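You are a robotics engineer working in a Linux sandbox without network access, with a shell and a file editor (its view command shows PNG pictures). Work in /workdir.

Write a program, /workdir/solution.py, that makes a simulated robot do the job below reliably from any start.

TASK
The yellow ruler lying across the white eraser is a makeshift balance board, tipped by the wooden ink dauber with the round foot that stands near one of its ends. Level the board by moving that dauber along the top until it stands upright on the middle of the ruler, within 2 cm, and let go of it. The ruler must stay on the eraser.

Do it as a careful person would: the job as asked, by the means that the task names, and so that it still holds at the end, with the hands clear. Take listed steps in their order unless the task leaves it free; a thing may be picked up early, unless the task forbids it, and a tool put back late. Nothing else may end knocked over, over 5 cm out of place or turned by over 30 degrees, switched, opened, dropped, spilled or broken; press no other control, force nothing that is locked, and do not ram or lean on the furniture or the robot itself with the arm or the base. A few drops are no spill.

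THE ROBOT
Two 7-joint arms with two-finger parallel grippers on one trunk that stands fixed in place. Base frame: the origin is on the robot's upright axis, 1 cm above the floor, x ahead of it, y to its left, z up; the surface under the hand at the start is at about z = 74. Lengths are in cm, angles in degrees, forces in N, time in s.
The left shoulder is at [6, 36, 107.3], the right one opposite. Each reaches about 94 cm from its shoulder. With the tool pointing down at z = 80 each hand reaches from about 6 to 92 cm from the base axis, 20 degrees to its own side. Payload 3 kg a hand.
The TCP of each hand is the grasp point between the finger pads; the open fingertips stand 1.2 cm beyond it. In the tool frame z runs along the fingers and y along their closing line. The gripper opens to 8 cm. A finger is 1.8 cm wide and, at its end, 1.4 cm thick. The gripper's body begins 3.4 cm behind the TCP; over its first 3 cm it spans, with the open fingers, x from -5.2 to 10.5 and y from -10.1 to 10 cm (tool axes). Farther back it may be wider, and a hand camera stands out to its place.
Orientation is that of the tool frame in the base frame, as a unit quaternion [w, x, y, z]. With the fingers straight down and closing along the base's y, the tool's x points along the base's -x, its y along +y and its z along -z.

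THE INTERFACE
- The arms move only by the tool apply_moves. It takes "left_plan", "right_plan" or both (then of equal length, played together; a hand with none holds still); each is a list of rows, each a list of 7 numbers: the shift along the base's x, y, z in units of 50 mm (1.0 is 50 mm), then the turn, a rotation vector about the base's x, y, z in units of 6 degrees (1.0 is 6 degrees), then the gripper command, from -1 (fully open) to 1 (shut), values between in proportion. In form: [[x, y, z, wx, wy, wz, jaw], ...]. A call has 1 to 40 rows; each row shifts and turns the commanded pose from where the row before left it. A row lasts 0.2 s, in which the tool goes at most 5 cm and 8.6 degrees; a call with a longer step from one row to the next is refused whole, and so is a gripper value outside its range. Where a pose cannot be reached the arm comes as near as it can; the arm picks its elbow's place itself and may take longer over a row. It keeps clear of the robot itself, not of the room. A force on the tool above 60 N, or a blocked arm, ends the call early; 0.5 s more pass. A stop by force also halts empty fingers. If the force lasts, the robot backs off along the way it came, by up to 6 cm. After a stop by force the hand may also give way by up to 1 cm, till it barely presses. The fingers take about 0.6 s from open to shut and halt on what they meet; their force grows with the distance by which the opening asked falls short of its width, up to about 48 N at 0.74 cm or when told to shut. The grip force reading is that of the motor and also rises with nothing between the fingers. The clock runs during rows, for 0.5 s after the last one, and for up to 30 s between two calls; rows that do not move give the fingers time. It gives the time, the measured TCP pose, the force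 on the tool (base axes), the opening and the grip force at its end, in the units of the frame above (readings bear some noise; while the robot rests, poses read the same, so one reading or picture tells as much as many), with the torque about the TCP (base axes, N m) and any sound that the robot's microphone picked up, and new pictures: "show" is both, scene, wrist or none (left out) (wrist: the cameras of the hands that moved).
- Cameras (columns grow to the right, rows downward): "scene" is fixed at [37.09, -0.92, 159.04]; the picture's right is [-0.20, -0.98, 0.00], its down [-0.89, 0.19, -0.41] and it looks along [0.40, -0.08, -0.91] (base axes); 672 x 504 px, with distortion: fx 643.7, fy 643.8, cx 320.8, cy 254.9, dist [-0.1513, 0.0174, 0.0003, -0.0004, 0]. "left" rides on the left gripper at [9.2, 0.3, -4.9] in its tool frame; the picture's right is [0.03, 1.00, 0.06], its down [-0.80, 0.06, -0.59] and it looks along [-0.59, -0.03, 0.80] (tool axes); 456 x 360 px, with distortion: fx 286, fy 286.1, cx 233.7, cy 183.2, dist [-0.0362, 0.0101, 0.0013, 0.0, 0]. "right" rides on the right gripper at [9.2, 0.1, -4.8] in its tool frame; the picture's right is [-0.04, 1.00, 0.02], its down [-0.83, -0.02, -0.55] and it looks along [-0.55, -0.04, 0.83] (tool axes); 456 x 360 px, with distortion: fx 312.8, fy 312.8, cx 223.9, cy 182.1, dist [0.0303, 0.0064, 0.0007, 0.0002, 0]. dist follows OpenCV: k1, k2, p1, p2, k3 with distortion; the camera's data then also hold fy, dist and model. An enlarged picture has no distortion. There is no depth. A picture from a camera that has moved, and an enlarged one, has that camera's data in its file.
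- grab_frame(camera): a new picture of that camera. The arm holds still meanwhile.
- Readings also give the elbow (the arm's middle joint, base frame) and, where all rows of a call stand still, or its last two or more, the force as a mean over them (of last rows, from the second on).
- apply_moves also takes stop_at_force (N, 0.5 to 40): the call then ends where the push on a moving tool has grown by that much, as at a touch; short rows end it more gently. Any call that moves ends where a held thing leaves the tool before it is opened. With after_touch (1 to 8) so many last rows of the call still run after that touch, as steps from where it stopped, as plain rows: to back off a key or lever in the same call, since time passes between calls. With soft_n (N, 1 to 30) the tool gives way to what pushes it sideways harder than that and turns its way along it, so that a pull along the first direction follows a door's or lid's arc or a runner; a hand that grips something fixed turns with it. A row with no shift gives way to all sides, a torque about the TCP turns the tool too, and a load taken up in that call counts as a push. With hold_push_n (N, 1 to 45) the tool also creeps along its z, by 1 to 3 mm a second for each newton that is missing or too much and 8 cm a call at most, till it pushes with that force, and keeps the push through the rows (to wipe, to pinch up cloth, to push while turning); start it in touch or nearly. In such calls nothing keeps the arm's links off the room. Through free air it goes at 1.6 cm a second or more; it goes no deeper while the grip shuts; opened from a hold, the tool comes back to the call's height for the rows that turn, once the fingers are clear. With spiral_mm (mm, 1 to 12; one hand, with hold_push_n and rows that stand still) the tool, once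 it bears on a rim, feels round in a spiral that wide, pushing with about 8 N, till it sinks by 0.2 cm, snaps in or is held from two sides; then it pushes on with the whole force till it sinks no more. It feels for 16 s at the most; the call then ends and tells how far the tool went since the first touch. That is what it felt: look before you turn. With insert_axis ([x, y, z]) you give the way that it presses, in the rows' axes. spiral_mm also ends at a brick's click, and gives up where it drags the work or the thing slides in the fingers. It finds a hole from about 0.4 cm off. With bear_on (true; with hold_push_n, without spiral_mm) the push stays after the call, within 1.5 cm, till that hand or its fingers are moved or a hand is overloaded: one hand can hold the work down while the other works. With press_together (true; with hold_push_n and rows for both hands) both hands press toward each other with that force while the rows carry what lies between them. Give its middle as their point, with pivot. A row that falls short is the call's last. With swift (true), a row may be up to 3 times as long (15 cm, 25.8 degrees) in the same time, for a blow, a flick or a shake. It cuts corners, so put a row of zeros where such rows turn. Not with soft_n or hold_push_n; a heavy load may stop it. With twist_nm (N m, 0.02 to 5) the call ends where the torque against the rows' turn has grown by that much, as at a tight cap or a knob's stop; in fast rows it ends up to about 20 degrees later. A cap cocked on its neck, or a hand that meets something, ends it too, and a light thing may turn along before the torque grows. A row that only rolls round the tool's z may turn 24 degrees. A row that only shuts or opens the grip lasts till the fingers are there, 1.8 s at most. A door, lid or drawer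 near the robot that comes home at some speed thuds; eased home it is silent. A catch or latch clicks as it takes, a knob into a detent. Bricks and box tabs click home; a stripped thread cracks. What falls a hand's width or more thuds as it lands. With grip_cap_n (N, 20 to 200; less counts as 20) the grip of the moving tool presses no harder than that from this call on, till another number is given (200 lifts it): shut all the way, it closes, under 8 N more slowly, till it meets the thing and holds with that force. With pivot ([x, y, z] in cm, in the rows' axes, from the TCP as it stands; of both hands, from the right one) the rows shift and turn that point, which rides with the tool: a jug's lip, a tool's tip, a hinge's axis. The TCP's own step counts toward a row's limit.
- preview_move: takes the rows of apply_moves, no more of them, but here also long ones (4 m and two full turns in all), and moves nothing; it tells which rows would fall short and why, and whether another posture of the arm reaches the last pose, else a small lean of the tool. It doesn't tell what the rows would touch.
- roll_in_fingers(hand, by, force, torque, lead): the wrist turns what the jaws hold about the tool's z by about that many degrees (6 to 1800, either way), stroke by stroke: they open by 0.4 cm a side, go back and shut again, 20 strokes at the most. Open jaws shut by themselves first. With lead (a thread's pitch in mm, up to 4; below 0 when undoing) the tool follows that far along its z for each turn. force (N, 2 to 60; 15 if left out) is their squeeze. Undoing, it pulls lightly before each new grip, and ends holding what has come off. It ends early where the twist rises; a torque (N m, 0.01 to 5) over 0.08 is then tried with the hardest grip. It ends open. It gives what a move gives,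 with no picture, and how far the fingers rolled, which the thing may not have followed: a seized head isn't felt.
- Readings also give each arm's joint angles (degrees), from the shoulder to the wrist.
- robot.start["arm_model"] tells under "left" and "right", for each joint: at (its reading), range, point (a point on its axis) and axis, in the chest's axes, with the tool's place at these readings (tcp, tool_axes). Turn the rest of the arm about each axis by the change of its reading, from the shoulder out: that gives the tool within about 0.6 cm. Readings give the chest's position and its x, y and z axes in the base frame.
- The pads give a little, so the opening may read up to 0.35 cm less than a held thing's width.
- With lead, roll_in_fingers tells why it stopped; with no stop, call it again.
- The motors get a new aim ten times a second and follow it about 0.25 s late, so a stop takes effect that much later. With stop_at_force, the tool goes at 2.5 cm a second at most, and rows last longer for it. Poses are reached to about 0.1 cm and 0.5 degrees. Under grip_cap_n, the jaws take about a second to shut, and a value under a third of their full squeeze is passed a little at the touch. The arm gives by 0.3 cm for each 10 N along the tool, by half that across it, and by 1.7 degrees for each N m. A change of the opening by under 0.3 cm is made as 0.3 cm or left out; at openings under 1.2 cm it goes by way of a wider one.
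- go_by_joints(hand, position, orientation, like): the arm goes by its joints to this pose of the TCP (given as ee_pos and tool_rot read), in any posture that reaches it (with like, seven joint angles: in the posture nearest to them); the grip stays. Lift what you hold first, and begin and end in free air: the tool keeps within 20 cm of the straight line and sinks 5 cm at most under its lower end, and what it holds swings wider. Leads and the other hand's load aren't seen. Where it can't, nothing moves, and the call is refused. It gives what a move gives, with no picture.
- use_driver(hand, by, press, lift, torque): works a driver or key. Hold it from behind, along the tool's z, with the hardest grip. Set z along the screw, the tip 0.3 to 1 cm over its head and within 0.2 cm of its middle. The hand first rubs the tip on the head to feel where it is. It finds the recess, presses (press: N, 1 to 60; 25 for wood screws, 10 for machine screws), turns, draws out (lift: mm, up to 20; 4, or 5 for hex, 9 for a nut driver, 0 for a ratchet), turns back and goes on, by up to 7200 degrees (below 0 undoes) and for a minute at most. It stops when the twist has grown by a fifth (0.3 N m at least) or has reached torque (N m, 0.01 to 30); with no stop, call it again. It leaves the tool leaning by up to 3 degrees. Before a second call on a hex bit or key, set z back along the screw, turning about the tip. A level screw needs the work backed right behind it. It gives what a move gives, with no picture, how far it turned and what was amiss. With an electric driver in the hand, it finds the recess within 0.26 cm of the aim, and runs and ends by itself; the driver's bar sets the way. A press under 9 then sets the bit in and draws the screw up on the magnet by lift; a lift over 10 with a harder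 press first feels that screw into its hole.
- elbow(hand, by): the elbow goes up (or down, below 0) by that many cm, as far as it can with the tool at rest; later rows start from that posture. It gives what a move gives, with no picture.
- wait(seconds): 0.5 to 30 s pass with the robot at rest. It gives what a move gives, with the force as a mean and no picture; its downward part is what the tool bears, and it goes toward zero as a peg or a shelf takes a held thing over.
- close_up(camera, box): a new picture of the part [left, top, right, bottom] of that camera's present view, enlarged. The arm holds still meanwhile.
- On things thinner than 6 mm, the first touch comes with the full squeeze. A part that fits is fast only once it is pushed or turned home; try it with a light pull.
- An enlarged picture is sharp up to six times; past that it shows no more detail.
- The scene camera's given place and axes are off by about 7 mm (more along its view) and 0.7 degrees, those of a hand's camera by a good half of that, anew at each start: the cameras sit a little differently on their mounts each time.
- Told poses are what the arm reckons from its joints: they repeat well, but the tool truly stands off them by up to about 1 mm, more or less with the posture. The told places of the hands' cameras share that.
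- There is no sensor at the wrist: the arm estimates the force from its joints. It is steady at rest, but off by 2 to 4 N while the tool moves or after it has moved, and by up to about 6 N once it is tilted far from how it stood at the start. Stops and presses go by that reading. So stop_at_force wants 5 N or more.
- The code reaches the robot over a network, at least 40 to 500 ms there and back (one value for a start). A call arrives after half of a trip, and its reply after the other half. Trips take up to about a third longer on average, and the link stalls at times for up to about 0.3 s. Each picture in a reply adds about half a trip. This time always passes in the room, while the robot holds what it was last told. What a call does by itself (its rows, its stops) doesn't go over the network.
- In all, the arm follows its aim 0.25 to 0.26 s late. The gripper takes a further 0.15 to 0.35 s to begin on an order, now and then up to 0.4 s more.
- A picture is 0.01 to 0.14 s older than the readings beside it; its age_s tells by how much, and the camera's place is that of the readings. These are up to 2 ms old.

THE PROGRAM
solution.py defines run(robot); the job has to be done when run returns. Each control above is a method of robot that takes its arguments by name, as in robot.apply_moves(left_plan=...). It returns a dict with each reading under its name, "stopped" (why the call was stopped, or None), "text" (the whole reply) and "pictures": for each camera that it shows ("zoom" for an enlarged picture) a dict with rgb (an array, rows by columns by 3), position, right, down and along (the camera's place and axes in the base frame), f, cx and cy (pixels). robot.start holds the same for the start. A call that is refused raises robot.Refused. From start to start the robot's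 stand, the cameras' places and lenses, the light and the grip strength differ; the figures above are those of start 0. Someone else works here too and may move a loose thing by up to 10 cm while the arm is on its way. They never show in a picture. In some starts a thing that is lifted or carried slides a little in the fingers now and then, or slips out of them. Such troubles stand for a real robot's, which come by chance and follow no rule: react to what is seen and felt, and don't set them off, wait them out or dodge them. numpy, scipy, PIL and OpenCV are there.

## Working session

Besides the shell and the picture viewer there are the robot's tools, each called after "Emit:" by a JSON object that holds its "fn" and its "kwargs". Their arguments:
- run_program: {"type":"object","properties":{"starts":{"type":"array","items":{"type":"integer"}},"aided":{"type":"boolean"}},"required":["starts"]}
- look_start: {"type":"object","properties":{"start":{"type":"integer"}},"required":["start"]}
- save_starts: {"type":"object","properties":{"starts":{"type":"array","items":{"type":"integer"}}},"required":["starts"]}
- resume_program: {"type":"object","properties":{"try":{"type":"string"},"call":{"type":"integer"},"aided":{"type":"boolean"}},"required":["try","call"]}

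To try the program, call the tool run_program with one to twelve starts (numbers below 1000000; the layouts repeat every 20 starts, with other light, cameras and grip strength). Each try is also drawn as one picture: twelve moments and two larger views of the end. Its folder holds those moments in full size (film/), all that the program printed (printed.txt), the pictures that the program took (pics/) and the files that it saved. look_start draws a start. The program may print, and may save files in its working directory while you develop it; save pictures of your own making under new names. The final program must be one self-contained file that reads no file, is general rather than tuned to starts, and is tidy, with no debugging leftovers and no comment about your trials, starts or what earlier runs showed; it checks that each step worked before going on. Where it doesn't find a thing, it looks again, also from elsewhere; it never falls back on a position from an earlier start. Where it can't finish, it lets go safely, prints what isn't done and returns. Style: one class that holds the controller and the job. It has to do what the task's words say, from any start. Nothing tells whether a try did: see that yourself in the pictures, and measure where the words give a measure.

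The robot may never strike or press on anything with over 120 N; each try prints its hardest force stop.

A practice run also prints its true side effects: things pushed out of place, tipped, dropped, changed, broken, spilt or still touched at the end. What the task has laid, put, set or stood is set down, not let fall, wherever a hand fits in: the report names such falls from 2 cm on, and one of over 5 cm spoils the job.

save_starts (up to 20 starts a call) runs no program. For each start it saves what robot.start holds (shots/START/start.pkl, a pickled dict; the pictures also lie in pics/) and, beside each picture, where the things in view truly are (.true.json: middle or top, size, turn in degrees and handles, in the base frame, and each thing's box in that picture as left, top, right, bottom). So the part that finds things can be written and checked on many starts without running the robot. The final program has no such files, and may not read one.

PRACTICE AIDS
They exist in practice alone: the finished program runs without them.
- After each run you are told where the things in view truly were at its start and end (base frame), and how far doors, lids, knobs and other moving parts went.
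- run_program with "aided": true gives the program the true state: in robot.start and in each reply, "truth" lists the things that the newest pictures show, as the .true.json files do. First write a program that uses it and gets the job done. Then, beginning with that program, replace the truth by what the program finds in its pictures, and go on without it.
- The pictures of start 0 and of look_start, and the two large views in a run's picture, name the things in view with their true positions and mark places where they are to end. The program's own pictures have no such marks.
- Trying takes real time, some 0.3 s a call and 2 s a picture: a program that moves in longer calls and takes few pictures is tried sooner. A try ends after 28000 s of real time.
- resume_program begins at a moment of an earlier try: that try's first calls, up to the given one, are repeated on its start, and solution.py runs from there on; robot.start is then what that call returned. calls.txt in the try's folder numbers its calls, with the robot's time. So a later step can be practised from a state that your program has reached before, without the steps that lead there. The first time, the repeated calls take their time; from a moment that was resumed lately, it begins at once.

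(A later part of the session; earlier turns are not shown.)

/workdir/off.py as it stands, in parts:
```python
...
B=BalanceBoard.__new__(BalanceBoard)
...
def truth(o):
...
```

```bash
cd /workdir && cat > core.py <<'E'
"""Level a ruler that lies across an eraser by moving the ink dauber along its top to its middle.

Ruler and dauber are warm in colour against the table. A model of both is fitted to their outlines
in the hand camera's pictures: before the grasp, after every stretch of the way and at the end.
Lengths are in cm, angles in degrees, forces in N.
"""

import cv2
import numpy as np
from scipy.ndimage import gaussian_filter1d, map_coordinates
from scipy.spatial.transform import Rotation

UP = np.array([0.0, 0.0, 1.0])

# The robot.
SHOULDER = {"left": np.array([6.0, 36.0, 107.3]), "right": np.array([6.0, -36.0, 107.3])}
PARKED = {"left": np.array([48.0, 40.0, 102.0]), "right": np.array([48.0, -40.0, 102.0])}
STRAIGHT_DOWN = Rotation.from_euler("y", 180, degrees=True)
EASY_REACH = 80.0  # level distance from the shoulder
OPEN, SHUT = -1.0, 1.0

# Nominal shapes; the fit measures how the present ones differ.
TABLE_Z = 74.0
RULER_LENGTH, RULER_WIDTH, RULER_THICKNESS = 31.2, 3.4, 0.3
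ERASER_WIDTH, ERASER_HEIGHT = 2.1, 1.1
FELT = np.array([(0.1, 1.49), (0.98, 1.49)])  # the dauber's profile: (height, radius)
WOOD = np.array([(0.98, 1.54), (1.6, 1.54), (2.15, 0.79), (3.5, 0.69), (4.8, 1.08), (5.6, 1.18), (6.3, 0.79)])

# The job.
GRIP_HEIGHT = 5.3  # of the TCP over the dauber's foot
GRIP_FORCE = 20
CLEARANCE = 0.18  # of the foot over the eraser, where the ruler cannot give way under it
STRETCH = 3.2  # of the way between two looks
TOLERANCE = 2.0
ATTEMPTS = 6

# Entries of the model vector.
MIDDLE, YAW, TILT, RULER_SIZE = slice(0, 3), 3, 4, slice(5, 7)  # MIDDLE: of the ruler's top when level
FOOT, LEAN, DAUBER_SIZE = slice(7, 10), slice(10, 12), slice(12, 14)
MOUNT_SHIFT, MOUNT_TURN = slice(14, 17), slice(17, 20)  # error of the hand camera's told place
MODEL_SIZE = 20

COLD, WARM, HIDDEN = 0, 1, 2


class BalanceBoard:
    """The controller and the job."""

    def __init__(self, robot):
        self.robot = robot
        self.reading = robot.start
        self.hand = None
        self.jaw = {hand: OPEN for hand in SHOULDER}
        self.command = {hand: self.pose(hand) for hand in SHOULDER}
        self.model = None
        self.views = []
        self.in_hand = None

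    # ---- motion

    def pose(self, hand):
        w, x, y, z = self.reading[hand + "_tool_rot"]
        return np.array(self.reading[hand + "_ee_pos"], float), Rotation.from_quat([x, y, z, w])

    def move(self, *poses, step=4.0, hand=None, **options):
        """Go through (position, rotation) poses on straight lines; tell whether the last was reached."""
        hand = hand or self.hand
        position, rotation = self.command[hand]
        rows = []
        for next_position, next_rotation in poses:
            shift, turn = next_position - position, (next_rotation * rotation.inv()).as_rotvec(degrees=True)
            count = int(max(np.linalg.norm(shift) / step, np.linalg.norm(turn) / min(7, 4 * step))) + 1
            rows += [[*(shift / 5 / count), *(turn / 6 / count), self.jaw[hand]]] * count
            position, rotation = next_position, next_rotation
        rows = np.array(rows + [[0] * 6 + [self.jaw[hand]]] * 2, float).tolist()
        for first in range(0, len(rows), 40):
            self.reading = self.robot.apply_moves(**{hand + "_plan": rows[first:first + 40]}, **options)
            if self.reading["stopped"]:
                break
        reached = self.pose(hand)
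        arrived = (not self.reading["stopped"] and np.linalg.norm(reached[0] - position) < 0.7
                   and np.degrees((reached[1] * rotation.inv()).magnitude()) < 3)
        self.command[hand] = (position, rotation) if arrived else reached
        return arrived

    def set_jaw(self, jaw):
        self.jaw[self.hand] = jaw
        self.move(self.command[self.hand], grip_cap_n=GRIP_FORCE)

    def holding(self):
        """Whether the shut jaws stand on something as thick as the dauber's handle."""
        return self.jaw[self.hand] == SHUT and 1.1 < self.reading[self.hand + "_opening"] < 3.0

    def park(self, hand):
        position, rotation = self.command[hand]
        if np.linalg.norm(position - PARKED[hand]) > 1:
            raised = position + max(0.0, PARKED[hand][2] - 8 - position[2]) * UP
            self.move((raised, rotation), (PARKED[hand], STRAIGHT_DOWN), hand=hand)

    def reach(self, hand, model):
        return max(np.linalg.norm((model[entry] - SHOULDER[hand])[:2]) for entry in (MIDDLE, FOOT))

    def choose_hand(self, model):
        """Take the hand nearer to dauber and middle, unless the present one does; tell if it changed."""
        nearer, other = sorted(SHOULDER, key=lambda hand: self.reach(hand, model))
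        if self.hand == nearer or (self.hand and self.reach(self.hand, model) < EASY_REACH):
            return False
        self.park(other)
        self.hand = nearer
        return True

    def facing(self, model, lean, swing=0.0):
        """Tool rotation with the jaws closing along the ruler and the fingers leaning away from the robot."""
        yaw = np.radians(model[YAW])
        along = np.array([np.cos(yaw), np.sin(yaw), 0.0])
        if np.cross(along, UP) @ (model[MIDDLE] - SHOULDER[self.hand]) < 0:
            along = -along
        down = Rotation.from_matrix(np.c_[np.cross(UP, along), along, -UP])
        return self.turn(swing * UP) * self.turn(-lean * along) * down

    # ---- geometry of the model

    @staticmethod
    def turn(degrees):
        return Rotation.from_rotvec(np.radians(degrees))

    @staticmethod
    def vector(*entries):
        """A model vector from (entry, value) pairs, zero elsewhere."""
        result = np.zeros(MODEL_SIZE)
        for entry, value in entries:
            result[entry] = value
        return result

    @staticmethod
    def ruler_frame(model):
        """The middle of the ruler's top, and its axes: along, across and up."""
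        rise = ERASER_WIDTH / 2 * abs(np.sin(np.radians(model[TILT])))
        return model[MIDDLE] + rise * UP, Rotation.from_euler("ZY", [model[YAW], model[TILT]], degrees=True)

    def dauber_turn(self, model):
        return self.turn([*model[LEAN], 0.0])

    @staticmethod
    def lean_of(axis):
        """The LEAN entries of a dauber with this axis."""
        hinge = np.cross(UP, axis)[:2]
        return np.degrees(np.arctan2(np.linalg.norm(hinge), axis[2])) * hinge / max(np.linalg.norm(hinge), 1e-9)

    def foot_on_ruler(self, model):
        """The dauber's foot from the ruler's middle, in the ruler's axes."""
        origin, axes = self.ruler_frame(model)
        return axes.inv().apply(model[FOOT] - origin)

    def solids(self, model):
        """Corners of the convex parts from the bottom up: ruler, felt, then the wood's segments."""
        half = np.array([RULER_LENGTH, RULER_WIDTH]) / 2 * (1 + model[RULER_SIZE])
        rim = np.array([(0.3, -0.3), (0.0, -1.0), (0.3, -1.7)]) * RULER_THICKNESS / 2  # rounded: (inset, height)
        slab = [(sx * (half[0] - inset - cut), sy * (half[1] - inset - 0.15 + cut), z)
                for sx in (-1, 1) for sy in (-1, 1) for cut in (0, 0.15) for inset, z in rim]
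        origin, axes = self.ruler_frame(model)
        parts = [origin + axes.apply(slab)]
        angles = np.linspace(0, 2 * np.pi, 48, endpoint=False)
        girth, height = 1 + model[DAUBER_SIZE]
        circle = girth * np.c_[np.cos(angles), np.sin(angles), 0 * angles]
        lean = self.dauber_turn(model)
        for profile in (FELT, WOOD):
            rings = [model[FOOT] + lean.apply(r * circle + h * height * UP) for h, r in profile]
            parts += [np.vstack(pair) for pair in zip(rings, rings[1:])]
        return parts

    # ---- pictures

    @staticmethod
    def make_view(picture, fingers=()):
        """Undistort a picture, balance its colours on the table and keep how warm each pixel is."""
        rgb = np.asarray(picture["rgb"], np.float32)
        lens = np.array([[picture["f"], 0, picture["cx"]],
                         [0, picture.get("fy", picture["f"]), picture["cy"]], [0, 0, 1]], float)
        dist = np.array(picture.get("dist", np.zeros(5)), float)
        maps = cv2.initUndistortRectifyMap(lens, dist, None, lens, rgb.shape[1::-1], cv2.CV_32FC1)
        rgb = cv2.remap(rgb, *maps, cv2.INTER_LINEAR, borderMode=cv2.BORDER_REPLICATE)
        rgb /= np.maximum(np.median(rgb[rgb[..., 2] >= np.median(rgb[..., 2])], axis=0), 1)
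        red, green, blue = rgb.transpose(2, 0, 1)
        return {"position": np.array(picture["position"], float), "lens": lens, "fingers": list(fingers),
                "axes": np.array([picture[name] for name in ("right", "down", "along")], float),
                "tint": red - blue,
                "warm": np.clip(((red - blue) / (red + blue + 0.15) - 0.07) / 0.17, 0, 1),
                "brown": (red - green) / np.maximum(red - blue, 0.2)}

    def look(self):
        """A view from the working hand's camera, with boxes around the fingers."""
        picture = self.robot.grab_frame(camera=self.hand)["pictures"][self.hand]
        position, rotation = self.pose(self.hand)
        gap = self.reading[self.hand + "_opening"] / 2
        box = np.array([(x, gap + y, z) for x in (-1.4, 1.4) for y in (-0.3, 3.0) for z in (-3.0, 1.6)])
        return self.make_view(picture, [position + rotation.apply(box * [1, side, 1]) for side in (-1, 1)])

    def look_at(self, point, rotation, distance):
        """Aim the hand's camera at a point from a distance, and look."""
        start, camera = self.robot.start, self.robot.start["pictures"][self.hand]
        w, x, y, z = start[self.hand + "_tool_rot"]
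        sight = np.add(camera["position"], distance * np.array(camera["along"])) - start[self.hand + "_ee_pos"]
        self.move((point - (rotation * Rotation.from_quat([x, y, z, w]).inv()).apply(sight), rotation))
        return self.look()

    def project(self, view, model, points):
        local = (np.reshape(points, (-1, 3)) - view["position"]) @ view["axes"].T - model[MOUNT_SHIFT]
        local = self.turn(model[MOUNT_TURN]).apply(local)
        pixels = local[:, :2] / np.maximum(local[:, 2:], 1.0) * view["lens"].diagonal()[:2] + view["lens"][:2, 2]
        return pixels.reshape(*np.shape(points)[:-1], 2)

    @staticmethod
    def sample(image, pixels, outside=np.nan):
        return map_coordinates(image, [pixels[..., 1], pixels[..., 0]], order=1, cval=outside)

    # ---- fitting the model to outlines

    def outline(self, view, model, with_dauber):
        """Points where the model shows a border of warm and cold, each as a mix of two corners."""
        solids = self.solids(model)[:None if with_dauber else 1]
        colours = [COLD if k == 1 else WARM for k in range(len(solids))] + [HIDDEN] * len(view["fingers"])
        hulls, found, first = [], [], 0
        for solid, colour in zip(solids + view["fingers"], colours):
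            pixels = self.project(view, model, solid)
            a = cv2.convexHull(pixels.astype(np.float32), returnPoints=False).ravel()
            b = np.roll(a, -1)
            sides = pixels[b] - pixels[a]
            lengths = np.maximum(np.linalg.norm(sides, axis=1), 1e-6)
            normals = sides[:, ::-1] * [1, -1] / lengths[:, None]
            hulls.append((normals, (normals * pixels[a]).sum(1), colour))
            way = np.linspace(0, lengths.sum(), int(np.clip(lengths.sum() / 3, 1, 700)), endpoint=False)
            k = np.searchsorted(lengths.cumsum(), way, side="right")
            mix = 1 - (lengths.cumsum()[k] - way) / lengths[k]
            found.append(np.c_[first + a[k], first + b[k], mix, pixels[a[k]] + mix[:, None] * sides[k], normals[k]])
            first += len(solid)
        found = np.vstack(found)
        probes = found[:, 3:5] + np.array([-2, -0.05, 0.05, 2])[:, None, None] * found[:, 5:]
        painted = np.full(probes.shape[:2], COLD)
        for normals, offsets, colour in hulls:
            painted[(probes @ normals.T <= offsets).all(-1)] = colour
        keep = (painted[0] == painted[1]) & (painted[2] == painted[3]) & (painted[1] + painted[2] == COLD + WARM)
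        keep &= ((found[:, 3:5] > 6) & (found[:, 3:5] < np.array(view["warm"].shape[::-1]) - 7)).all(1)
        found, outward = found[keep], (painted[1] - painted[2])[keep]
        return {"a": found[:, 0].astype(int), "b": found[:, 1].astype(int), "mix": found[:, 2:3],
                "pixels": found[:, 3:5], "normals": found[:, 5:] * outward[:, None],
                "dauber": found[:, 0] >= len(solids[0])}

    def match(self, view, model, radius, with_dauber=True):
        """The outline, with how many pixels from each of its points the picture's own border lies."""
        edge = self.outline(view, model, with_dauber)
        steps = np.arange(-radius - 2, radius + 2.1, 0.5)
        lines = self.sample(view["warm" if radius > 3 else "tint"],
                            edge["pixels"][:, None] + steps[:, None] * edge["normals"][:, None])
        fall = np.nan_to_num(-gaussian_filter1d(lines, 1.2, axis=1, order=1))
        peak = steps[np.argmax(fall * np.exp(-0.5 * (steps / (radius + 2)) ** 2), axis=1)]
        fall = np.maximum(fall, 0) * (np.abs(steps - peak[:, None]) <= 2)
        edge["seen"] = fall.sum(1) > (0.3 if radius > 3 else 0.06)
        edge["offset"] = (fall ** 2 @ steps) / np.maximum((fall ** 2).sum(1), 1e-9)
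        return edge

    def outline_places(self, views, edges, model):
        """Where a model puts the given outline points, along their normals."""
        corners = np.vstack(self.solids(model))
        places = []
        for view, edge in zip(views, edges):
            pixels = self.project(view, model, corners)
            pixels = pixels[edge["a"]] * (1 - edge["mix"]) + pixels[edge["b"]] * edge["mix"]
            places.append((pixels * edge["normals"]).sum(1))
        return np.concatenate(places)

    def fit(self, views, guess, spread):
        """Pull the model onto the views' borders; spread tells how far each entry may be off."""
        model, free = guess.copy(), np.flatnonzero(spread)
        for radius in (28, 20, 12, 8, 5, 3, 2, 2):
            edges = [self.match(view, model, radius, spread[FOOT].any()) for view in views]
            offset, seen = (np.concatenate([edge[key] for edge in edges]) for key in ("offset", "seen"))
            places = self.outline_places(views, edges, model)
            nudged = [self.outline_places(views, edges, model + self.vector((k, 1e-3 * spread[k]))) for k in free]
            slope = (np.array(nudged) - places) / 1e-3
            weighted = slope * seen / (1 + (offset / (0.3 * radius)) ** 2) / (radius ** 2 / 2)
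            model[free] += spread[free] * np.linalg.solve(weighted @ slope.T + np.eye(len(free)),
                                                          weighted @ offset - (model - guess)[free] / spread[free])
        return model

    def agreement(self, view, model):
        """The shares of the ruler's and of the dauber's outline that the picture confirms."""
        edge = self.match(view, model, 5)
        good = edge["seen"] & (np.abs(edge["offset"]) < 2.5)
        return [good[part].mean() if part.sum() >= 12 else 0.0 for part in (~edge["dauber"], edge["dauber"])]

    def confirmed(self, views, model):
        return all(min(self.agreement(view, model)) > 0.6 for view in views)

    # ---- finding things

    def find_ruler(self, view):
        """Search a top view of the table for a warm bar of the ruler's size; a rough model or None."""
        cell, count = 0.3, 401
        centre = np.array([70.0, 0.0, TABLE_Z + ERASER_HEIGHT + RULER_THICKNESS])
        x, y = np.meshgrid(*[(np.arange(count) - count // 2) * cell] * 2)
        top = self.sample(view["warm"], self.project(view, self.vector(), centre + np.dstack([x, y, 0 * x])), 0.5)
        length, width = (int(size / cell) | 1 for size in (RULER_LENGTH, 0.8 * RULER_WIDTH))
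        best, model = 0.55, None
        for yaw in range(0, 180, 2):
            warp = cv2.getRotationMatrix2D((count // 2, count // 2), yaw, 1)
            turned = cv2.warpAffine(top, warp, (count, count), borderValue=0.5)
            bar, cap = cv2.blur(turned, (length, width)), cv2.blur(turned, (width, width))
            score = bar - np.maximum(*(np.roll(bar, k * (width + 4), axis=0) for k in (-1, 1)))
            score -= 0.15 * np.maximum(*(np.roll(cap, k * (length + width) // 2, axis=1) for k in (-1, 1)))
            _, peak, _, place = cv2.minMaxLoc(score)
            if peak > best:
                shift = (cv2.invertAffineTransform(warp) @ [*place, 1] - count // 2) * cell
                best, model = peak, self.vector((MIDDLE, centre + [*shift, 0]), (YAW, yaw))
        if model is not None:
            model[FOOT] = self.brownest_place(view, model)
        return model

    def brownest_place(self, view, model):
        """A first guess at the dauber's place on the ruler, good enough to choose a hand."""
        origin, axes = self.ruler_frame(model)
        line = origin + axes.apply(np.outer(np.linspace(-0.5, 0.5, 63), [RULER_LENGTH, 0, 0]))
        band = self.project(view, model, line[:, None] + axes.apply(np.outer(np.linspace(-1, 1, 9), [0, 1, 0])))
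        warm, brown = (self.sample(view[key], band, 0.0) for key in ("warm", "brown"))
        return line[np.argmax(gaussian_filter1d((warm * (brown - np.median(brown))).mean(1), 2))]

    def dauber_guesses(self, view, model):
        """Models with the dauber where its handle shows best: on the ruler, then on the table near it."""
        origin, axes = self.ruler_frame(model)
        end, side = RULER_LENGTH / 2, RULER_WIDTH / 2
        grid = np.mgrid[-end - 11:end + 11:0.4, -12:12.1:0.4, 0:1].reshape(3, -1).T
        on_ruler = origin + axes.apply(grid[(np.abs(grid[:, :2]) < [end, side]).all(1)])
        on_table = origin + axes.apply(grid[(np.abs(grid[:, :2]) > [end + 1, side + 1]).any(1)])
        on_table[:, 2] = model[MIDDLE][2] - RULER_THICKNESS - ERASER_HEIGHT
        evidence = 2 * view["warm"] - 1
        slab = cv2.convexHull(self.project(view, model, self.solids(model)[0]).astype(np.int32))
        cv2.fillConvexPoly(evidence, slab, 0)
        across, height = np.mgrid[-2:2.1:0.4, 1:8.6:0.5].reshape(2, -1)
        inside = (np.abs(across) < np.interp(height, *WOOD.T)) & (height < WOOD[-1].sum())
        for feet, axis in ((on_ruler, axes.apply(UP)), (on_table, UP)):
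            sideways = np.cross(feet - view["position"], axis)
            sideways /= np.linalg.norm(sideways, axis=1, keepdims=True)
            points = feet[:, None] + across[:, None] * sideways[:, None] + height[:, None] * axis
            values = self.sample(evidence, self.project(view, model, points), 0.0)
            score = values[:, inside].mean(1) - values[:, ~inside].mean(1)
            for _ in range(3):
                if score.max() > 0.5:
                    guess = model.copy()
                    guess[FOOT], guess[LEAN] = feet[score.argmax()], self.lean_of(axis)
                    score[np.linalg.norm(feet - guess[FOOT], axis=1) < 2] = 0
                    yield guess

    def find_dauber(self, view, rough):
        """Fit ruler and dauber to one view of the whole board; the model or None."""
        ruler = self.vector((MIDDLE, 2), (YAW, 5), (TILT, 4))
        for guess in self.dauber_guesses(view, self.fit([view], rough, ruler)):
            model = self.fit([view], guess, ruler + self.vector((FOOT, [1, 1, 0.1]), (LEAN, 1)))
            if self.confirmed([view], model):
                return model
        return None

    def distant_views(self):
        """Views in which to seek the ruler: from the scene camera, then from both hands."""
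        if self.hand is None:
            yield self.make_view(self.robot.start["pictures"]["scene"])
        for hand in SHOULDER:
            self.park(hand)
        yield self.make_view(self.robot.grab_frame(camera="scene")["pictures"]["scene"])
        for hand, shoulder in SHOULDER.items():
            self.hand = hand
            for share in (0.2, 0.8):
                yield self.look_at(np.array([78.0, share * shoulder[1], TABLE_Z]), STRAIGHT_DOWN, 42)
            self.park(hand)

    def overview(self, rough):
        """Look at the whole board, from other sides if need be; (view, model) or None."""
        camera = self.robot.start["pictures"][self.hand]
        distance = (RULER_LENGTH + 12) * camera["f"] / np.shape(camera["rgb"])[1]
        for swing, farther in ((0, 1.0), (0, 1.1), (20, 1.35), (-20, 1.35)):
            view = self.look_at(rough[MIDDLE], self.facing(rough, 3, swing), farther * distance)
            found = self.find_ruler(view)
            if found is None:
                continue
            in_full_view = np.linalg.norm((found - rough)[MIDDLE][:2]) < 4
            rough = found
            model = self.find_dauber(view, rough) if in_full_view else None
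            if model is not None:
                return view, model
        return None

    def refine(self, views, guess):
        """Fit everything, the camera's mount too, to several views; keep the model if all confirm it."""
        spread = self.vector((MIDDLE, 2), (YAW, 5), (TILT, 4), (RULER_SIZE, 0.04), (FOOT, 2), (LEAN, 5),
                             (DAUBER_SIZE, 0.04), (MOUNT_SHIFT, 0.35), (MOUNT_TURN, 0.4))
        guess = guess.copy()
        guess[MOUNT_SHIFT] = guess[MOUNT_TURN] = 0
        model = self.fit(views, guess, spread)
        if not self.confirmed(views, model):
            return False
        self.views, self.model = views, model
        return True

    def measure(self, rough):
        """Measure ruler and dauber from three sides; tell whether that worked."""
        self.choose_hand(rough)
        seen = self.overview(rough)
        if seen and self.choose_hand(seen[1]):
            seen = self.overview(seen[1])
        if not seen:
            return False
        view, model = seen
        point = 0.85 * model[FOOT] + 0.15 * model[MIDDLE] + 4 * UP
        sides = [self.look_at(point, self.facing(model, 18, swing), 21) for swing in (-28, 28)]
        return self.refine([view] + sides, model)

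    def survey(self):
        """Measure the board where it was last seen, else seek it anew."""
        for _ in range(2):
            if self.model is not None and self.measure(self.model):
                return True
            for view in self.distant_views():
                rough = self.find_ruler(view)
                if rough is not None:
                    if self.measure(rough):
                        return True
                    self.park(self.hand)
        return False

    # ---- the job

    def grip_pose(self, back=0.0):
        """The tool's pose at the dauber's knob, or that far back along the fingers."""
        lean = np.clip(12 + 3 * (self.reach(self.hand, self.model) - EASY_REACH), 12, 26)
        stance = self.dauber_turn(self.model)
        rotation = stance * self.facing(self.model, lean)
        knob = self.model[FOOT] + stance.apply(GRIP_HEIGHT * (1 + self.model[DAUBER_SIZE][1]) * UP)
        return knob - rotation.apply([0, 0, back]), rotation

    def grasp(self):
        """Come down around the knob, looking on the way, and shut; tell whether the dauber is held."""
        for back, options in ((4.5, {"step": 2.5}), (0.0, {"step": 0.5, "stop_at_force": 8})):
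            if not self.move(self.grip_pose(back), **options):
                return False
            if not self.refine(self.views + [self.look()], self.model):
                return False
        if not self.move(self.grip_pose(), step=0.3):
            return False
        self.note_hold()
        self.set_jaw(SHUT)
        return self.track()

    def note_hold(self):
        """Remember the dauber's foot and axis in the tool's frame."""
        position, rotation = self.pose(self.hand)
        self.in_hand = rotation.inv().apply([self.model[FOOT] - position, self.dauber_turn(self.model).apply(UP)])

    def track(self):
        """See how the dauber sits in the fingers and how the ruler lies; tell whether it is still held."""
        if not self.holding():
            return False
        position, rotation = self.pose(self.hand)
        foot, axis = rotation.apply(self.in_hand)
        self.model[FOOT], self.model[LEAN] = position + foot, self.lean_of(axis)
        view = self.look()
        spread = self.vector((MIDDLE, [0.05, 0.05, 0]), (YAW, 0.1), (TILT, 3), (FOOT, 0.6), (LEAN, 8))
        model = self.fit([view], self.model, spread)
        if self.confirmed([view], model):
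            self.model = model
            self.note_hold()
        return True

    def carry_pose(self, foot, axis=UP):
        """The tool's pose that gives the held dauber this foot and axis."""
        rotation = self.command[self.hand][1]
        rotation = Rotation.from_rotvec(np.cross(rotation.apply(self.in_hand[1]), axis)) * rotation
        return foot - rotation.apply(self.in_hand[0]), rotation

    def way_pose(self, outward, distance):
        """The tool's pose for the dauber that far from the middle.

        The hand bears the dauber, so the ruler's low end floats just off the table and rests only
        lightly against the foot; it comes level by itself as the foot nears the eraser.
        """
        pivot = ERASER_WIDTH / 2
        over_eraser = pivot + FELT[0, 1] + 0.3
        slope = ERASER_HEIGHT / (RULER_LENGTH / 2 - pivot)
        height = np.interp(distance - over_eraser, [0, 1, 1 + RULER_LENGTH], [CLEARANCE, 0, -slope * RULER_LENGTH])
        axis = UP - outward * min(height, 0) / max(distance - pivot, pivot)
        return self.carry_pose(self.model[MIDDLE] + distance * outward + height * UP, axis / np.linalg.norm(axis))

    def fetch(self):
        """Bring a dauber that stands beside the ruler over its top; tell whether it is still held."""
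        along, across, _ = self.foot_on_ruler(self.model)
        if abs(across) < RULER_WIDTH / 2 and abs(along) < RULER_LENGTH / 2:
            return True
        over = self.model[MIDDLE] + 1.5 * UP
        lifted = np.array([*self.model[FOOT][:2], over[2]])
        arrived = self.move(self.carry_pose(lifted), self.carry_pose(over), step=1.0)
        return self.track() and arrived

    def slide(self):
        """Move the dauber along the top, stretch by stretch; tell whether it is upright at the middle."""
        for _ in range(14):
            along, across, _ = self.foot_on_ruler(self.model)
            if np.hypot(along, across) < 0.25 and np.linalg.norm(self.model[LEAN]) < 2.5:
                return True
            outward = self.turn(self.model[YAW] * UP).apply([np.copysign(1, along), 0, 0])
            goal = abs(along) - STRETCH if abs(along) > 1.2 * STRETCH else 0.0
            way = [self.way_pose(outward, distance) for distance in np.linspace(abs(along), goal, 9)]
            self.move(*way, step=0.5, stop_at_force=8)
            if not self.track():
                return False
        return False

    def set_down(self):
        """Lower the held dauber where it is, until its foot is felt or seen to stand."""
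        for _ in range(5):
            along, across, _ = np.abs(self.foot_on_ruler(self.model))
            if across < RULER_WIDTH / 2 and along < RULER_LENGTH / 2:
                sink = np.interp(along, [ERASER_WIDTH / 2, RULER_LENGTH / 2], [0, ERASER_HEIGHT])
            else:
                sink = ERASER_HEIGHT + RULER_THICKNESS
            ground = self.model[MIDDLE][2] - sink
            position, rotation = self.command[self.hand]
            drop = max(self.model[FOOT][2] - ground, 0) + 0.12
            touched = not self.move((position - drop * UP, rotation), step=0.1, stop_at_force=5)
            if not self.track() or self.model[FOOT][2] - ground < (0.3 if touched else 0.1):
                return

    def let_go(self):
        """Open gently and draw the fingers back over the knob."""
        if self.jaw[self.hand] == SHUT:
            self.set_jaw(0.0)
            self.set_jaw(OPEN)
        position, rotation = self.command[self.hand]
        self.move((position + 2 * UP, rotation), step=0.7)
        self.move((position + 7 * UP, rotation), step=2.5)

    def faults(self, top, tolerance):
        """What the measured board lacks of the job; top is the height of the ruler on the eraser."""
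        along, across, height = self.foot_on_ruler(self.model)
        checks = {"the ruler is off the eraser": self.model[MIDDLE][2] < top - 0.7 * ERASER_HEIGHT,
                  "the ruler is not level": abs(self.model[TILT]) > 1.5,
                  "the dauber is not upright on the ruler": abs(height) > 0.5 or np.linalg.norm(self.model[LEAN]) > 7,
                  "the dauber is not on the middle": np.hypot(along, across) > tolerance}
        return [fault for fault, present in checks.items() if present]

    def work(self):
        """Measure, move the dauber and measure again until the board is right; give what is not."""
        if not self.survey():
            return ["the ruler with the standing dauber was not found"]
        top = self.model[MIDDLE][2]
        for _ in range(ATTEMPTS):
            if not self.faults(top, TOLERANCE / 2):
                break
            if not (self.grasp() and self.fetch() and self.slide()):
                print("The dauber did not get to the middle; looking again.")
            if self.holding():
                self.set_down()
            self.let_go()
            if not self.survey():
                return ["the dauber is no longer seen standing on or near the ruler"]
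        return self.faults(top, TOLERANCE)

    def run(self):
        try:
            faults = self.work()
        except self.robot.Refused as refusal:
            faults = [f"a call was refused ({refusal})"]
            if self.hand:
                self.let_go()
        for hand in SHOULDER:
            self.park(hand)
        if faults:
            print("Not done: " + "; ".join(faults) + ".")
        else:
            print(f"Done: the dauber stands {np.hypot(*self.foot_on_ruler(self.model)[:2]):.1f} cm from the middle "
                  f"and the ruler is level within {abs(self.model[TILT]):.1f} degrees.")


def run(robot):
    BalanceBoard(robot).run()
E
cat > t3.py <<'E'
from off import *
import json
for s in sorted(map(int,__import__('os').listdir('shots'))):
    d=pickle.load(open(f'shots/{s}/start.pkl','rb'))
    try: t=truth({'truth':json.load(open(f'shots/{s}/pics/000_scene.true.json'))})
    except KeyError: print(s,'no truth'); continue
    t0=time.time(); m=B.find_ruler(B.make_view(d['pictures']['scene']))
    if m is None: print(s,'NONE'); continue
    e=m-t; e[YAW]=(e[YAW]+90)%180-90
    if len(sys.argv)>1 and np.abs(e[:2]).max()<2.5 and np.abs(e[FOOT]).max()<5 and abs(e[YAW])<5: continue
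    print(s,e[:4],e[FOOT],'%.1f'%(time.time()-t0))
E
cat > t4.py <<'E'
from off import *
def err(m,t):
    m=m.copy()
    if np.cos(np.radians(m[YAW]-t[YAW]))<0: m[YAW]-=180; m[TILT]*=-1
    e=m-t; e[YAW]=(e[YAW]+180)%360-180; return e
if __name__=='__main__':
  for f in sorted(glob.glob('runs/003*/log.pkl')):
    L=dict(pickle.load(open(f,'rb'))); V=[view(L[t]) for t in ('over','yaw+','yaw-','above','at')]; t=truth(L['over'])
    r=B.find_ruler(V[0]); m=B.find_dauber(V[0],r); print(f[5:16],'one',err(m,t)[[0,1,2,3,4,7,8,9]],end=' ')
    ok=B.refine(V[:3],m) and B.refine(V,B.model); m=B.model; print(ok,err(m,t)[:14],'gap %.2f'%B.foot_on_ruler(m)[2],np.min([B.agreement(v,m) for v in V],0))
    B.hand=[k for k in L['at']['pictures']][0]; B.reading=L['at']; B.jaw={B.hand:SHUT}; B.note_hold(); o=[]
    for k in ('shut','slide8','slide3','slide0','down'):
        B.reading=L[k]; v=view(L[k]); B.look=lambda:v; B.track(); tt=truth(L[k]); m=B.model
        o.append(str(np.r_[(m[FOOT]-m[MIDDLE]-tt[FOOT]+t[MIDDLE])[2],np.linalg.norm(m[LEAN]),min(B.agreement(v,m))]))
    print('    ',*o,B.foot_on_ruler(m),err(m,tt)[:5])
E
python3 t3.py | awk 'NR%2{printf "%s | ",$0;next}1'; python3 t4.py
```

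```text
0 [ 0.55 -1.08 -0.00  0.00] [ 0.61 -1.34  0.84] 0.1 | 1 [ 0.22  1.47 -1.77  0.00] [ 0.20  0.68 -0.93] 0.1
2 [ 1.04  0.71 -0.44 -1.00] [ 0.91  0.10  0.41] 0.1 | 3 [-0.51  0.48 -1.04 -1.00] [-0.86 -0.12 -0.19] 0.1
4 [-0.73 -0.37 -1.77  2.00] [-0.49 -0.89 -0.93] 0.1 | 5 [ 0.61 -0.25 -0.30  1.00] [ 0.90 -0.50  0.57] 0.1
6 [-0.10 -0.50 -0.84  0.00] [-0.20 -0.83  0.07] 0.1 | 7 [-0.39 -0.38 -1.27  1.00] [-0.05 -0.80 -0.43] 0.1
8 [ 0.90 -0.16 -1.64  0.00] [ 0.76 -1.11 -0.73] 0.1 | 9 [-0.20  1.90 -1.44 -2.00] [-0.69  1.07 -0.56] 0.1
10 [-0.60  0.07 -1.40  0.00] [-0.60 -0.33 -0.56] 0.1 | 11 [ 0.21  0.35 -0.57  1.00] [ 0.66 -0.45  0.27] 0.1
12 [ 0.38 -0.57 -1.57  0.00] [ 0.39 -0.97 -0.73] 0.1 | 13 [ 0.52 -0.68 -0.27  0.00] [ 0.31 -0.37  0.61] 0.1
14 [-0.80 -0.00 -0.07  0.00] [-0.90 -0.23  0.81] 0.1 | 15 [-0.84  1.20 -0.77  1.00] [-0.55  1.21  0.07] 0.1
16 [ 1.44  0.47 -0.40  0.00] [ 1.41 -0.42  0.41] 0.1 | 17 [ 0.42  0.07 -0.27  2.00] [ 0.65 -0.08  0.57] 0.1
18 [-0.50  0.70 -0.07  0.00] [-0.40  0.68  0.77] 0.1 | 19 [-0.42 -0.17 -0.07  0.00] [-0.56 -0.59  0.81] 0.1
003_start1/ one [ 0.39  0.15  0.07 -0.28  0.12  0.31  0.16  0.15] True [ 0.05 -0.10  0.37 -0.24  0.21 -0.01 -0.00  0.05 -0.02  0.33  0.15  0.03 -0.00 -0.01] gap -0.02 [ 0.92  0.99]
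     [-0.01  3.54  0.92] [-0.01  1.14  0.90] [-0.01  1.06  0.81] [-0.04  0.99  0.81] [-0.02  0.80  0.84] [ 0.00 -0.08 -0.04] [-0.01 -0.04  0.36 -0.24  0.14]
003_start13 one [-0.46  0.48  0.59  0.08 -0.52 -0.59  0.46  0.74] True [-0.04  0.06 -0.18  0.38 -0.27 -0.00  0.00 -0.05  0.10 -0.14 -0.32 -0.10 -0.01 -0.01] gap -0.03 [ 0.87  0.97]
     [ 0.06  4.75  1.00] [ 0.06  0.74  0.82] [ 0.05  0.41  0.81] [ 0.02  0.63  0.76] [ 0.00  0.29  0.76] [-0.01 -0.01 -0.02] [-0.03  0.12 -0.15  0.30 -0.24]
003_start18 one [ 0.06  0.58 -0.25 -0.35 -0.24  0.06  0.45 -0.14] True [-0.08  0.13 -0.02 -0.12 -0.24 -0.00 -0.00  0.02  0.07  0.04 -0.31  0.19 -0.01 -0.01] gap -0.02 [ 1.00  0.96]
     [ 0.05  3.66  0.98] [ 0.07  0.62  0.96] [ 0.05  1.07  0.98] [  0.11  11.78   0.97] [  0.13  12.09   0.98] [-1.27 -0.13  0.29] [-0.05  0.06  0.04 -0.17 -0.34]
003_start2/ one [-0.40  0.03  0.14  0.05 -0.20 -0.37  0.02  0.19] True [ 0.01  0.04  0.24 -0.02 -0.29 -0.00  0.00  0.07  0.04  0.25 -0.11 -0.07  0.00 -0.00] gap -0.01 [ 1.00  1.00]
     [ 0.03  3.23  1.00] [ 0.04  0.38  1.00] [ 0.05  1.28  0.99] [ 0.04  0.80  1.00] [ 0.03  0.58  1.00] [-0.07 -0.19  0.00] [ 0.04  0.06  0.26 -0.06 -0.25]
003_start3/ one [-0.29  0.05 -0.05 -0.08 -0.80 -0.43  0.03  0.11] True [-0.00  0.02 -0.13  0.40 -0.39  0.00  0.01 -0.01 -0.01 -0.09 -0.10 -0.10 -0.00  0.00] gap -0.00 [ 1.00  0.96]
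     [ 0.07  4.30  1.00] [ 0.09  0.60  0.99] [ 0.10  0.80  0.87] [ 0.09  0.28  0.82] [ 0.09  0.54  0.89] [ 0.10 -0.07  0.06] [ 0.05  0.00 -0.14  0.24 -0.90]
003_start6/ one [-0.41 -0.43  0.23  0.16 -0.38 -0.41 -0.41  0.33] True [-0.00  0.05 -0.26  0.09 -0.03  0.00  0.01  0.03  0.05 -0.27  0.21 -0.15  0.01 -0.00] gap -0.02 [ 1.00  0.98]
     [-0.01  4.21  1.00] [-0.01  0.27  0.98] [-0.05  0.90  0.99] [-0.01  0.39  0.97] [-0.00  0.60  0.96] [-0.15 -0.09 -0.02] [-0.00  0.06 -0.25  0.06 -0.02]
003_start7/ one [-0.32  0.11  0.02 -0.30  0.03 -0.25  0.11  0.07] True [-0.06 -0.12  0.08 -0.45 -0.05 -0.00  0.00  0.00 -0.09  0.10 -0.11 -0.15 -0.01 -0.00] gap -0.01 [ 1.00  0.99]
     [ 0.00  3.06  1.00] [-0.00  1.07  0.95] [-0.01  1.38  0.96] [ 0.02  3.88  0.97] [ 0.04  3.90  0.95] [-0.27 -0.05  0.09] [-0.05 -0.06  0.07 -0.47 -0.12]
003_start9/ one [-0.28 -0.56  0.28 -0.38 -0.67 -0.36 -0.60  0.44] True [-0.03  0.09  0.32 -0.35 -0.21 -0.00 -0.00 -0.08  0.14  0.35 -0.10  0.15 -0.01 -0.01] gap 0.00 [ 0.95  1.00]
     [ 0.05  3.86  1.00] [-0.01  0.45  0.90] [ 0.02  0.44  0.91] [ 0.04  0.44  0.91] [ 0.01  0.29  0.90] [ 0.02 -0.02 -0.01] [-0.07  0.13  0.34 -0.34 -0.06]
```

```bash
cd /workdir && cat > tail.py <<'E'


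import pickle as _pk
class _Log:
    def __init__(s, robot):
        s.r = robot; s.start = robot.start; s.Refused = robot.Refused; s.log = [("start", {}, robot.start)]
    def __getattr__(s, name):
        def call(**k):
            o = getattr(s.r, name)(**k); s.log.append((name, k, o)); return o
        return call
def _wrap(job, name, out):
    f = getattr(job, name)
    def g(*a, **k):
        r = f(*a, **k); m = job.model; h = job.hand; R = job.reading
        line = f"{len(job.robot.log)-1} t={R['clock']} {name} -> {r if isinstance(r,(bool,np.bool_,list)) else r is not None} {h} stop={R['stopped'] and R['stopped'][:90]} op={R[h+'_opening']} F={R[h+'_ft_force']}"
        if m is not None: line += f" mid={m[MIDDLE].round(2)} tilt={m[TILT]:.1f} foot={job.foot_on_ruler(m).round(2)} lean={m[LEAN].round(1)}"
        if name == "agreement": out.append(f"   agree {np.round(r,2)}")
        elif name != "move" or not r: out.append(line)
        return r
    setattr(job, name, g)
def run(robot):
    L = _Log(robot); job = BalanceBoard(L); out = []
    for n in ("move", "overview", "refine", "track", "grasp", "slide", "set_down", "agreement"): _wrap(job, n, out)
    if "_mischief" in globals(): _mischief(job, out)
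    try: job.run()
    finally:
        _pk.dump(L.log, open("log.pkl", "wb")); open("trace.txt", "w").write("\n".join(out) + "\n")
E
cat core.py tail.py > solution.py
```

```text
(no output)
```

Emit:
{"fn": "run_program", "kwargs": {"starts": [4,5,8,11,12,19]}}

```text
start 4: the program crashed; ended at 3 s after 1 calls; force stops 0; side effects: none; picture: runs/004_start4/film.png
truly, at the start (base frame, cm): ink dauber middle [69.3, -7.1, 79.6], turned -94.0 degrees; ruler middle [70.0, 5.2, 77.1], turned -94.0 degrees; eraser middle [70.0, 5.3, 76.3], turned -4.0 degrees; wooden plaque middle [80.3, -27.7, 76.0], turned -68.0 degrees; wooden plaque middle [79.0, -45.0, 76.0], turned -75.0 degrees; crumpled green paper ball middle [82.0, 41.6, 77.1], turned -149.0 degrees
truly, at the end (base frame, cm): ink dauber middle [69.3, -7.1, 79.6], turned -94.0 degrees; ruler middle [70.0, 5.2, 77.1], turned -94.0 degrees; wooden plaque middle [80.3, -27.7, 76.0], turned -68.0 degrees; wooden plaque middle [79.0, -45.0, 76.0], turned -75.0 degrees; crumpled green paper ball middle [82.0, 41.6, 77.1], turned -149.0 degrees
Traceback (most recent call last):
  File "solution.py", line 607, in run
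    try: job.run()
         ~~~~~~~^^
  File "solution.py", line 567, in run
    faults = self.work()
  File "solution.py", line 550, in work
    if not self.survey():
           ~~~~~~~~~~~^^
  File "solution.py", line 424, in survey
    if self.measure(rough):
       ~~~~~~~~~~~~^^^^^^^
  File "solution.py", line 405, in measure
    self.choose_hand(rough)
    ~~~~~~~~~~~~~~~~^^^^^^^
  File "solution.py", line 108, in choose_hand
    self.park(other)
    ~~~~~~~~~^^^^^^^
  File "solution.py", line 98, in park
    self.move((raised, rotation), (PARKED[hand], STRAIGHT_DOWN), hand=hand)
    ~~~~~~~~~^^^^^^^^^^^^^^^^^^^^^^^^^^^^^^^^^^^^^^^^^^^^^^^^^^^^^^^^^^^^^^
  File "solution.py", line 597, in g
    line = f"{len(job.robot.log)-1} t={R['clock']} {name} -> {r if isinstance(r,(bool,np.bool_,list)) else r is not None} {h} stop={R['stopped'] and R['stopped'][:90]} op={R[h+'_opening']} F={R[h+'_ft_force']}"
                                                                                                                                                                              ~^~~~~~~~~~~
TypeError: unsupported operand type(s) for +: 'NoneType' and 'str'

start 5: the program crashed; ended at 3 s after 1 calls; force stops 0; side effects: none; picture: runs/004_start5/film.png
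truly, at the start (base frame, cm): ink dauber middle [70.3, 0.5, 78.1], turned -85.0 degrees; ruler middle [69.2, 13.5, 75.6], turned -85.0 degrees; eraser middle [69.2, 13.5, 74.9], turned 5.0 degrees; wooden plaque middle [85.4, -13.9, 74.5], turned -65.0 degrees; wooden plaque middle [87.1, -29.6, 74.5], turned -92.0 degrees; bone folder middle [90.1, -2.0, 74.6], turned -14.0 degrees
truly, at the end (base frame, cm): ink dauber middle [70.3, 0.5, 78.1], turned -85.0 degrees; ruler middle [69.2, 13.5, 75.6], turned -85.0 degrees; eraser middle [69.2, 13.5, 74.9], turned 5.0 degrees
Traceback (most recent call last):
  File "solution.py", line 607, in run
    try: job.run()
         ~~~~~~~^^
  File "solution.py", line 567, in run
    faults = self.work()
  File "solution.py", line 550, in work
    if not self.survey():
           ~~~~~~~~~~~^^
  File "solution.py", line 424, in survey
    if self.measure(rough):
       ~~~~~~~~~~~~^^^^^^^
  File "solution.py", line 405, in measure
    self.choose_hand(rough)
    ~~~~~~~~~~~~~~~~^^^^^^^
  File "solution.py", line 108, in choose_hand
    self.park(other)
    ~~~~~~~~~^^^^^^^
  File "solution.py", line 98, in park
    self.move((raised, rotation), (PARKED[hand], STRAIGHT_DOWN), hand=hand)
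    ~~~~~~~~~^^^^^^^^^^^^^^^^^^^^^^^^^^^^^^^^^^^^^^^^^^^^^^^^^^^^^^^^^^^^^^
  File "solution.py", line 597, in g
    line = f"{len(job.robot.log)-1} t={R['clock']} {name} -> {r if isinstance(r,(bool,np.bool_,list)) else r is not None} {h} stop={R['stopped'] and R['stopped'][:90]} op={R[h+'_opening']} F={R[h+'_ft_force']}"
                                                                                                                                                                              ~^~~~~~~~~~~
TypeError: unsupported operand type(s) for +: 'NoneType' and 'str'

start 8: the program crashed; ended at 3 s after 1 calls; force stops 0; side effects: none; picture: runs/004_start8/film.png
truly, at the start (base frame, cm): ink dauber middle [71.0, -16.6, 79.4], turned -95.0 degrees; ruler middle [72.3, -3.8, 77.0], turned -96.0 degrees; eraser middle [72.3, -3.7, 76.2], turned -6.0 degrees; crumpled green paper ball middle [83.2, 34.9, 76.9], turned -70.0 degrees
truly, at the end (base frame, cm): ink dauber middle [71.0, -16.6, 79.4], turned -95.0 degrees; ruler middle [72.3, -3.8, 77.0], turned -96.0 degrees; crumpled green paper ball middle [83.2, 34.9, 76.9], turned -70.0 degrees
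Traceback (most recent call last):
  File "solution.py", line 607, in run
    try: job.run()
         ~~~~~~~^^
  File "solution.py", line 567, in run
    faults = self.work()
  File "solution.py", line 550, in work
    if not self.survey():
           ~~~~~~~~~~~^^
  File "solution.py", line 424, in survey
    if self.measure(rough):
       ~~~~~~~~~~~~^^^^^^^
  File "solution.py", line 405, in measure
    self.choose_hand(rough)
    ~~~~~~~~~~~~~~~~^^^^^^^
  File "solution.py", line 108, in choose_hand
    self.park(other)
    ~~~~~~~~~^^^^^^^
  File "solution.py", line 98, in park
    self.move((raised, rotation), (PARKED[hand], STRAIGHT_DOWN), hand=hand)
    ~~~~~~~~~^^^^^^^^^^^^^^^^^^^^^^^^^^^^^^^^^^^^^^^^^^^^^^^^^^^^^^^^^^^^^^
  File "solution.py", line 597, in g
    line = f"{len(job.robot.log)-1} t={R['clock']} {name} -> {r if isinstance(r,(bool,np.bool_,list)) else r is not None} {h} stop={R['stopped'] and R['stopped'][:90]} op={R[h+'_opening']} F={R[h+'_ft_force']}"
                                                                                                                                                                              ~^~~~~~~~~~~
TypeError: unsupported operand type(s) for +: 'NoneType' and 'str'

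start 11: the program crashed; ended at 3 s after 1 calls; force stops 0; side effects: none; picture: runs/004_start11/film.png
truly, at the start (base frame, cm): ink dauber middle [71.7, 5.2, 78.4], turned -81.0 degrees; ruler middle [70.3, 17.6, 75.9], turned -83.0 degrees; eraser middle [70.3, 17.7, 75.1], turned 7.0 degrees; crumpled green paper ball middle [77.0, 55.5, 75.9], turned -75.0 degrees
truly, at the end (base frame, cm): ink dauber middle [71.7, 5.2, 78.4], turned -81.0 degrees; ruler middle [70.3, 17.6, 75.9], turned -83.0 degrees; eraser middle [70.3, 17.7, 75.1], turned 7.0 degrees; crumpled green paper ball middle [77.0, 55.5, 75.9], turned -75.0 degrees
Traceback (most recent call last):
  File "solution.py", line 607, in run
    try: job.run()
         ~~~~~~~^^
  File "solution.py", line 567, in run
    faults = self.work()
  File "solution.py", line 550, in work
    if not self.survey():
           ~~~~~~~~~~~^^
  File "solution.py", line 424, in survey
    if self.measure(rough):
       ~~~~~~~~~~~~^^^^^^^
  File "solution.py", line 405, in measure
    self.choose_hand(rough)
    ~~~~~~~~~~~~~~~~^^^^^^^
  File "solution.py", line 108, in choose_hand
    self.park(other)
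    ~~~~~~~~~^^^^^^^
  File "solution.py", line 98, in park
    self.move((raised, rotation), (PARKED[hand], STRAIGHT_DOWN), hand=hand)
    ~~~~~~~~~^^^^^^^^^^^^^^^^^^^^^^^^^^^^^^^^^^^^^^^^^^^^^^^^^^^^^^^^^^^^^^
  File "solution.py", line 597, in g
    line = f"{len(job.robot.log)-1} t={R['clock']} {name} -> {r if isinstance(r,(bool,np.bool_,list)) else r is not None} {h} stop={R['stopped'] and R['stopped'][:90]} op={R[h+'_opening']} F={R[h+'_ft_force']}"
                                                                                                                                                                              ~^~~~~~~~~~~
TypeError: unsupported operand type(s) for +: 'NoneType' and 'str'

start 12: the program crashed; ended at 3 s after 1 calls; force stops 0; side effects: none; picture: runs/004_start12/film.png
truly, at the start (base frame, cm): ink dauber middle [69.6, -16.4, 79.4], turned -94.0 degrees; ruler middle [70.5, -4.0, 76.9], turned -94.0 degrees; eraser middle [70.5, -3.9, 76.1], turned -4.0 degrees; wooden plaque middle [77.2, -39.7, 75.8], turned -119.0 degrees; cotton swab middle [95.8, 22.6, 79.3], turned -135.0 degrees; cotton swab middle [96.1, 21.8, 79.4], turned -44.0 degrees; cotton swab middle [96.4, 21.5, 79.8], turned -19.0 degrees; cotton swab middle [96.0, 22.4, 79.3], turned -17.0 degrees; cotton swab middle [96.3, 21.8, 79.4], turned -88.0 degrees; cotton swab middle [96.4, 22.3, 79.4], turned -103.0 degrees; cotton swab middle [96.7, 21.5, 79.2], turned -127.0 degrees; cotton swab middle [96.6, 22.2, 79.4], turned -101.0 degrees; cotton swab middle [96.5, 23.0, 79.4], turned -22.0 degrees; cotton swab middle [96.9, 21.5, 79.4], turned -74.0 degrees; cotton swab middle [97.0, 22.9, 79.3], turned -38.0 degrees; cotton swab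 middle [97.2, 22.5, 79.3], turned -27.0 degrees
truly, at the end (base frame, cm): ink dauber middle [69.6, -16.4, 79.4], turned -94.0 degrees; ruler middle [70.5, -4.0, 76.9], turned -94.0 degrees; wooden plaque middle [77.2, -39.7, 75.8], turned -119.0 degrees; eraser middle [70.5, -3.9, 76.1], turned -4.0 degrees; wooden plaque middle [78.6, -53.0, 75.8], turned -118.0 degrees
Traceback (most recent call last):
  File "solution.py", line 607, in run
    try: job.run()
         ~~~~~~~^^
  File "solution.py", line 567, in run
    faults = self.work()
  File "solution.py", line 550, in work
    if not self.survey():
           ~~~~~~~~~~~^^
  File "solution.py", line 424, in survey
    if self.measure(rough):
       ~~~~~~~~~~~~^^^^^^^
  File "solution.py", line 405, in measure
    self.choose_hand(rough)
    ~~~~~~~~~~~~~~~~^^^^^^^
  File "solution.py", line 108, in choose_hand
    self.park(other)
    ~~~~~~~~~^^^^^^^
  File "solution.py", line 98, in park
    self.move((raised, rotation), (PARKED[hand], STRAIGHT_DOWN), hand=hand)
    ~~~~~~~~~^^^^^^^^^^^^^^^^^^^^^^^^^^^^^^^^^^^^^^^^^^^^^^^^^^^^^^^^^^^^^^
  File "solution.py", line 597, in g
    line = f"{len(job.robot.log)-1} t={R['clock']} {name} -> {r if isinstance(r,(bool,np.bool_,list)) else r is not None} {h} stop={R['stopped'] and R['stopped'][:90]} op={R[h+'_opening']} F={R[h+'_ft_force']}"
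                                                                                                                                                                              ~^~~~~~~~~~~
TypeError: unsupported operand type(s) for +: 'NoneType' and 'str'

start 19: the program crashed; ended at 2 s after 1 calls; force stops 0; side effects: none; picture: runs/004_start19/film.png
truly, at the start (base frame, cm): ink dauber middle [71.7, -6.4, 77.8], turned -87.0 degrees; ruler middle [71.1, 6.5, 75.4], turned -88.0 degrees; eraser middle [71.1, 6.5, 74.6], turned 2.0 degrees; wooden plaque middle [90.5, -26.3, 74.3], turned -132.0 degrees; wooden plaque middle [84.2, -42.9, 74.3], turned -43.0 degrees; bone folder middle [87.9, -8.2, 74.4], turned 12.0 degrees; ink pad lid middle [98.3, -34.5, 75.6], turned to -0.0 degrees (shut 0.0, open 120.0); ink pad middle [98.5, -34.7, 74.7], turned -113.0 degrees
truly, at the end (base frame, cm): ink dauber middle [71.7, -6.4, 77.8], turned -87.0 degrees; ruler middle [71.1, 6.5, 75.4], turned -88.0 degrees; wooden plaque middle [90.5, -26.3, 74.3], turned -132.0 degrees; wooden plaque middle [84.2, -42.9, 74.3], turned -43.0 degrees; bone folder middle [87.9, -8.2, 74.4], turned 12.0 degrees; eraser middle [71.1, 6.5, 74.6], turned 2.0 degrees; ink pad lid middle [98.3, -34.5, 75.6], turned to -0.0 degrees (shut 0.0, open 120.0); ink pad middle [98.5, -34.7, 74.7], turned -113.0 degrees
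truly, parts that move: ink pad lid turns from 0 (shut) to 120 (open) degrees: -0 at the start, -0 to -0 on the way, -0 at the end
Traceback (most recent call last):
  File "solution.py", line 607, in run
    try: job.run()
         ~~~~~~~^^
  File "solution.py", line 567, in run
    faults = self.work()
  File "solution.py", line 550, in work
    if not self.survey():
           ~~~~~~~~~~~^^
  File "solution.py", line 424, in survey
    if self.measure(rough):
       ~~~~~~~~~~~~^^^^^^^
  File "solution.py", line 405, in measure
    self.choose_hand(rough)
    ~~~~~~~~~~~~~~~~^^^^^^^
  File "solution.py", line 108, in choose_hand
    self.park(other)
    ~~~~~~~~~^^^^^^^
  File "solution.py", line 98, in park
    self.move((raised, rotation), (PARKED[hand], STRAIGHT_DOWN), hand=hand)
    ~~~~~~~~~^^^^^^^^^^^^^^^^^^^^^^^^^^^^^^^^^^^^^^^^^^^^^^^^^^^^^^^^^^^^^^
  File "solution.py", line 597, in g
    line = f"{len(job.robot.log)-1} t={R['clock']} {name} -> {r if isinstance(r,(bool,np.bool_,list)) else r is not None} {h} stop={R['stopped'] and R['stopped'][:90]} op={R[h+'_opening']} F={R[h+'_ft_force']}"
                                                                                                                                                                              ~^~~~~~~~~~~
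TypeError: unsupported operand type(s) for +: 'NoneType' and 'str'
```

```bash
cd /workdir && sed -i 's/h = job.hand;/h = job.hand or "left";/' tail.py && cat core.py tail.py > solution.py
```

```text
(no output)
```

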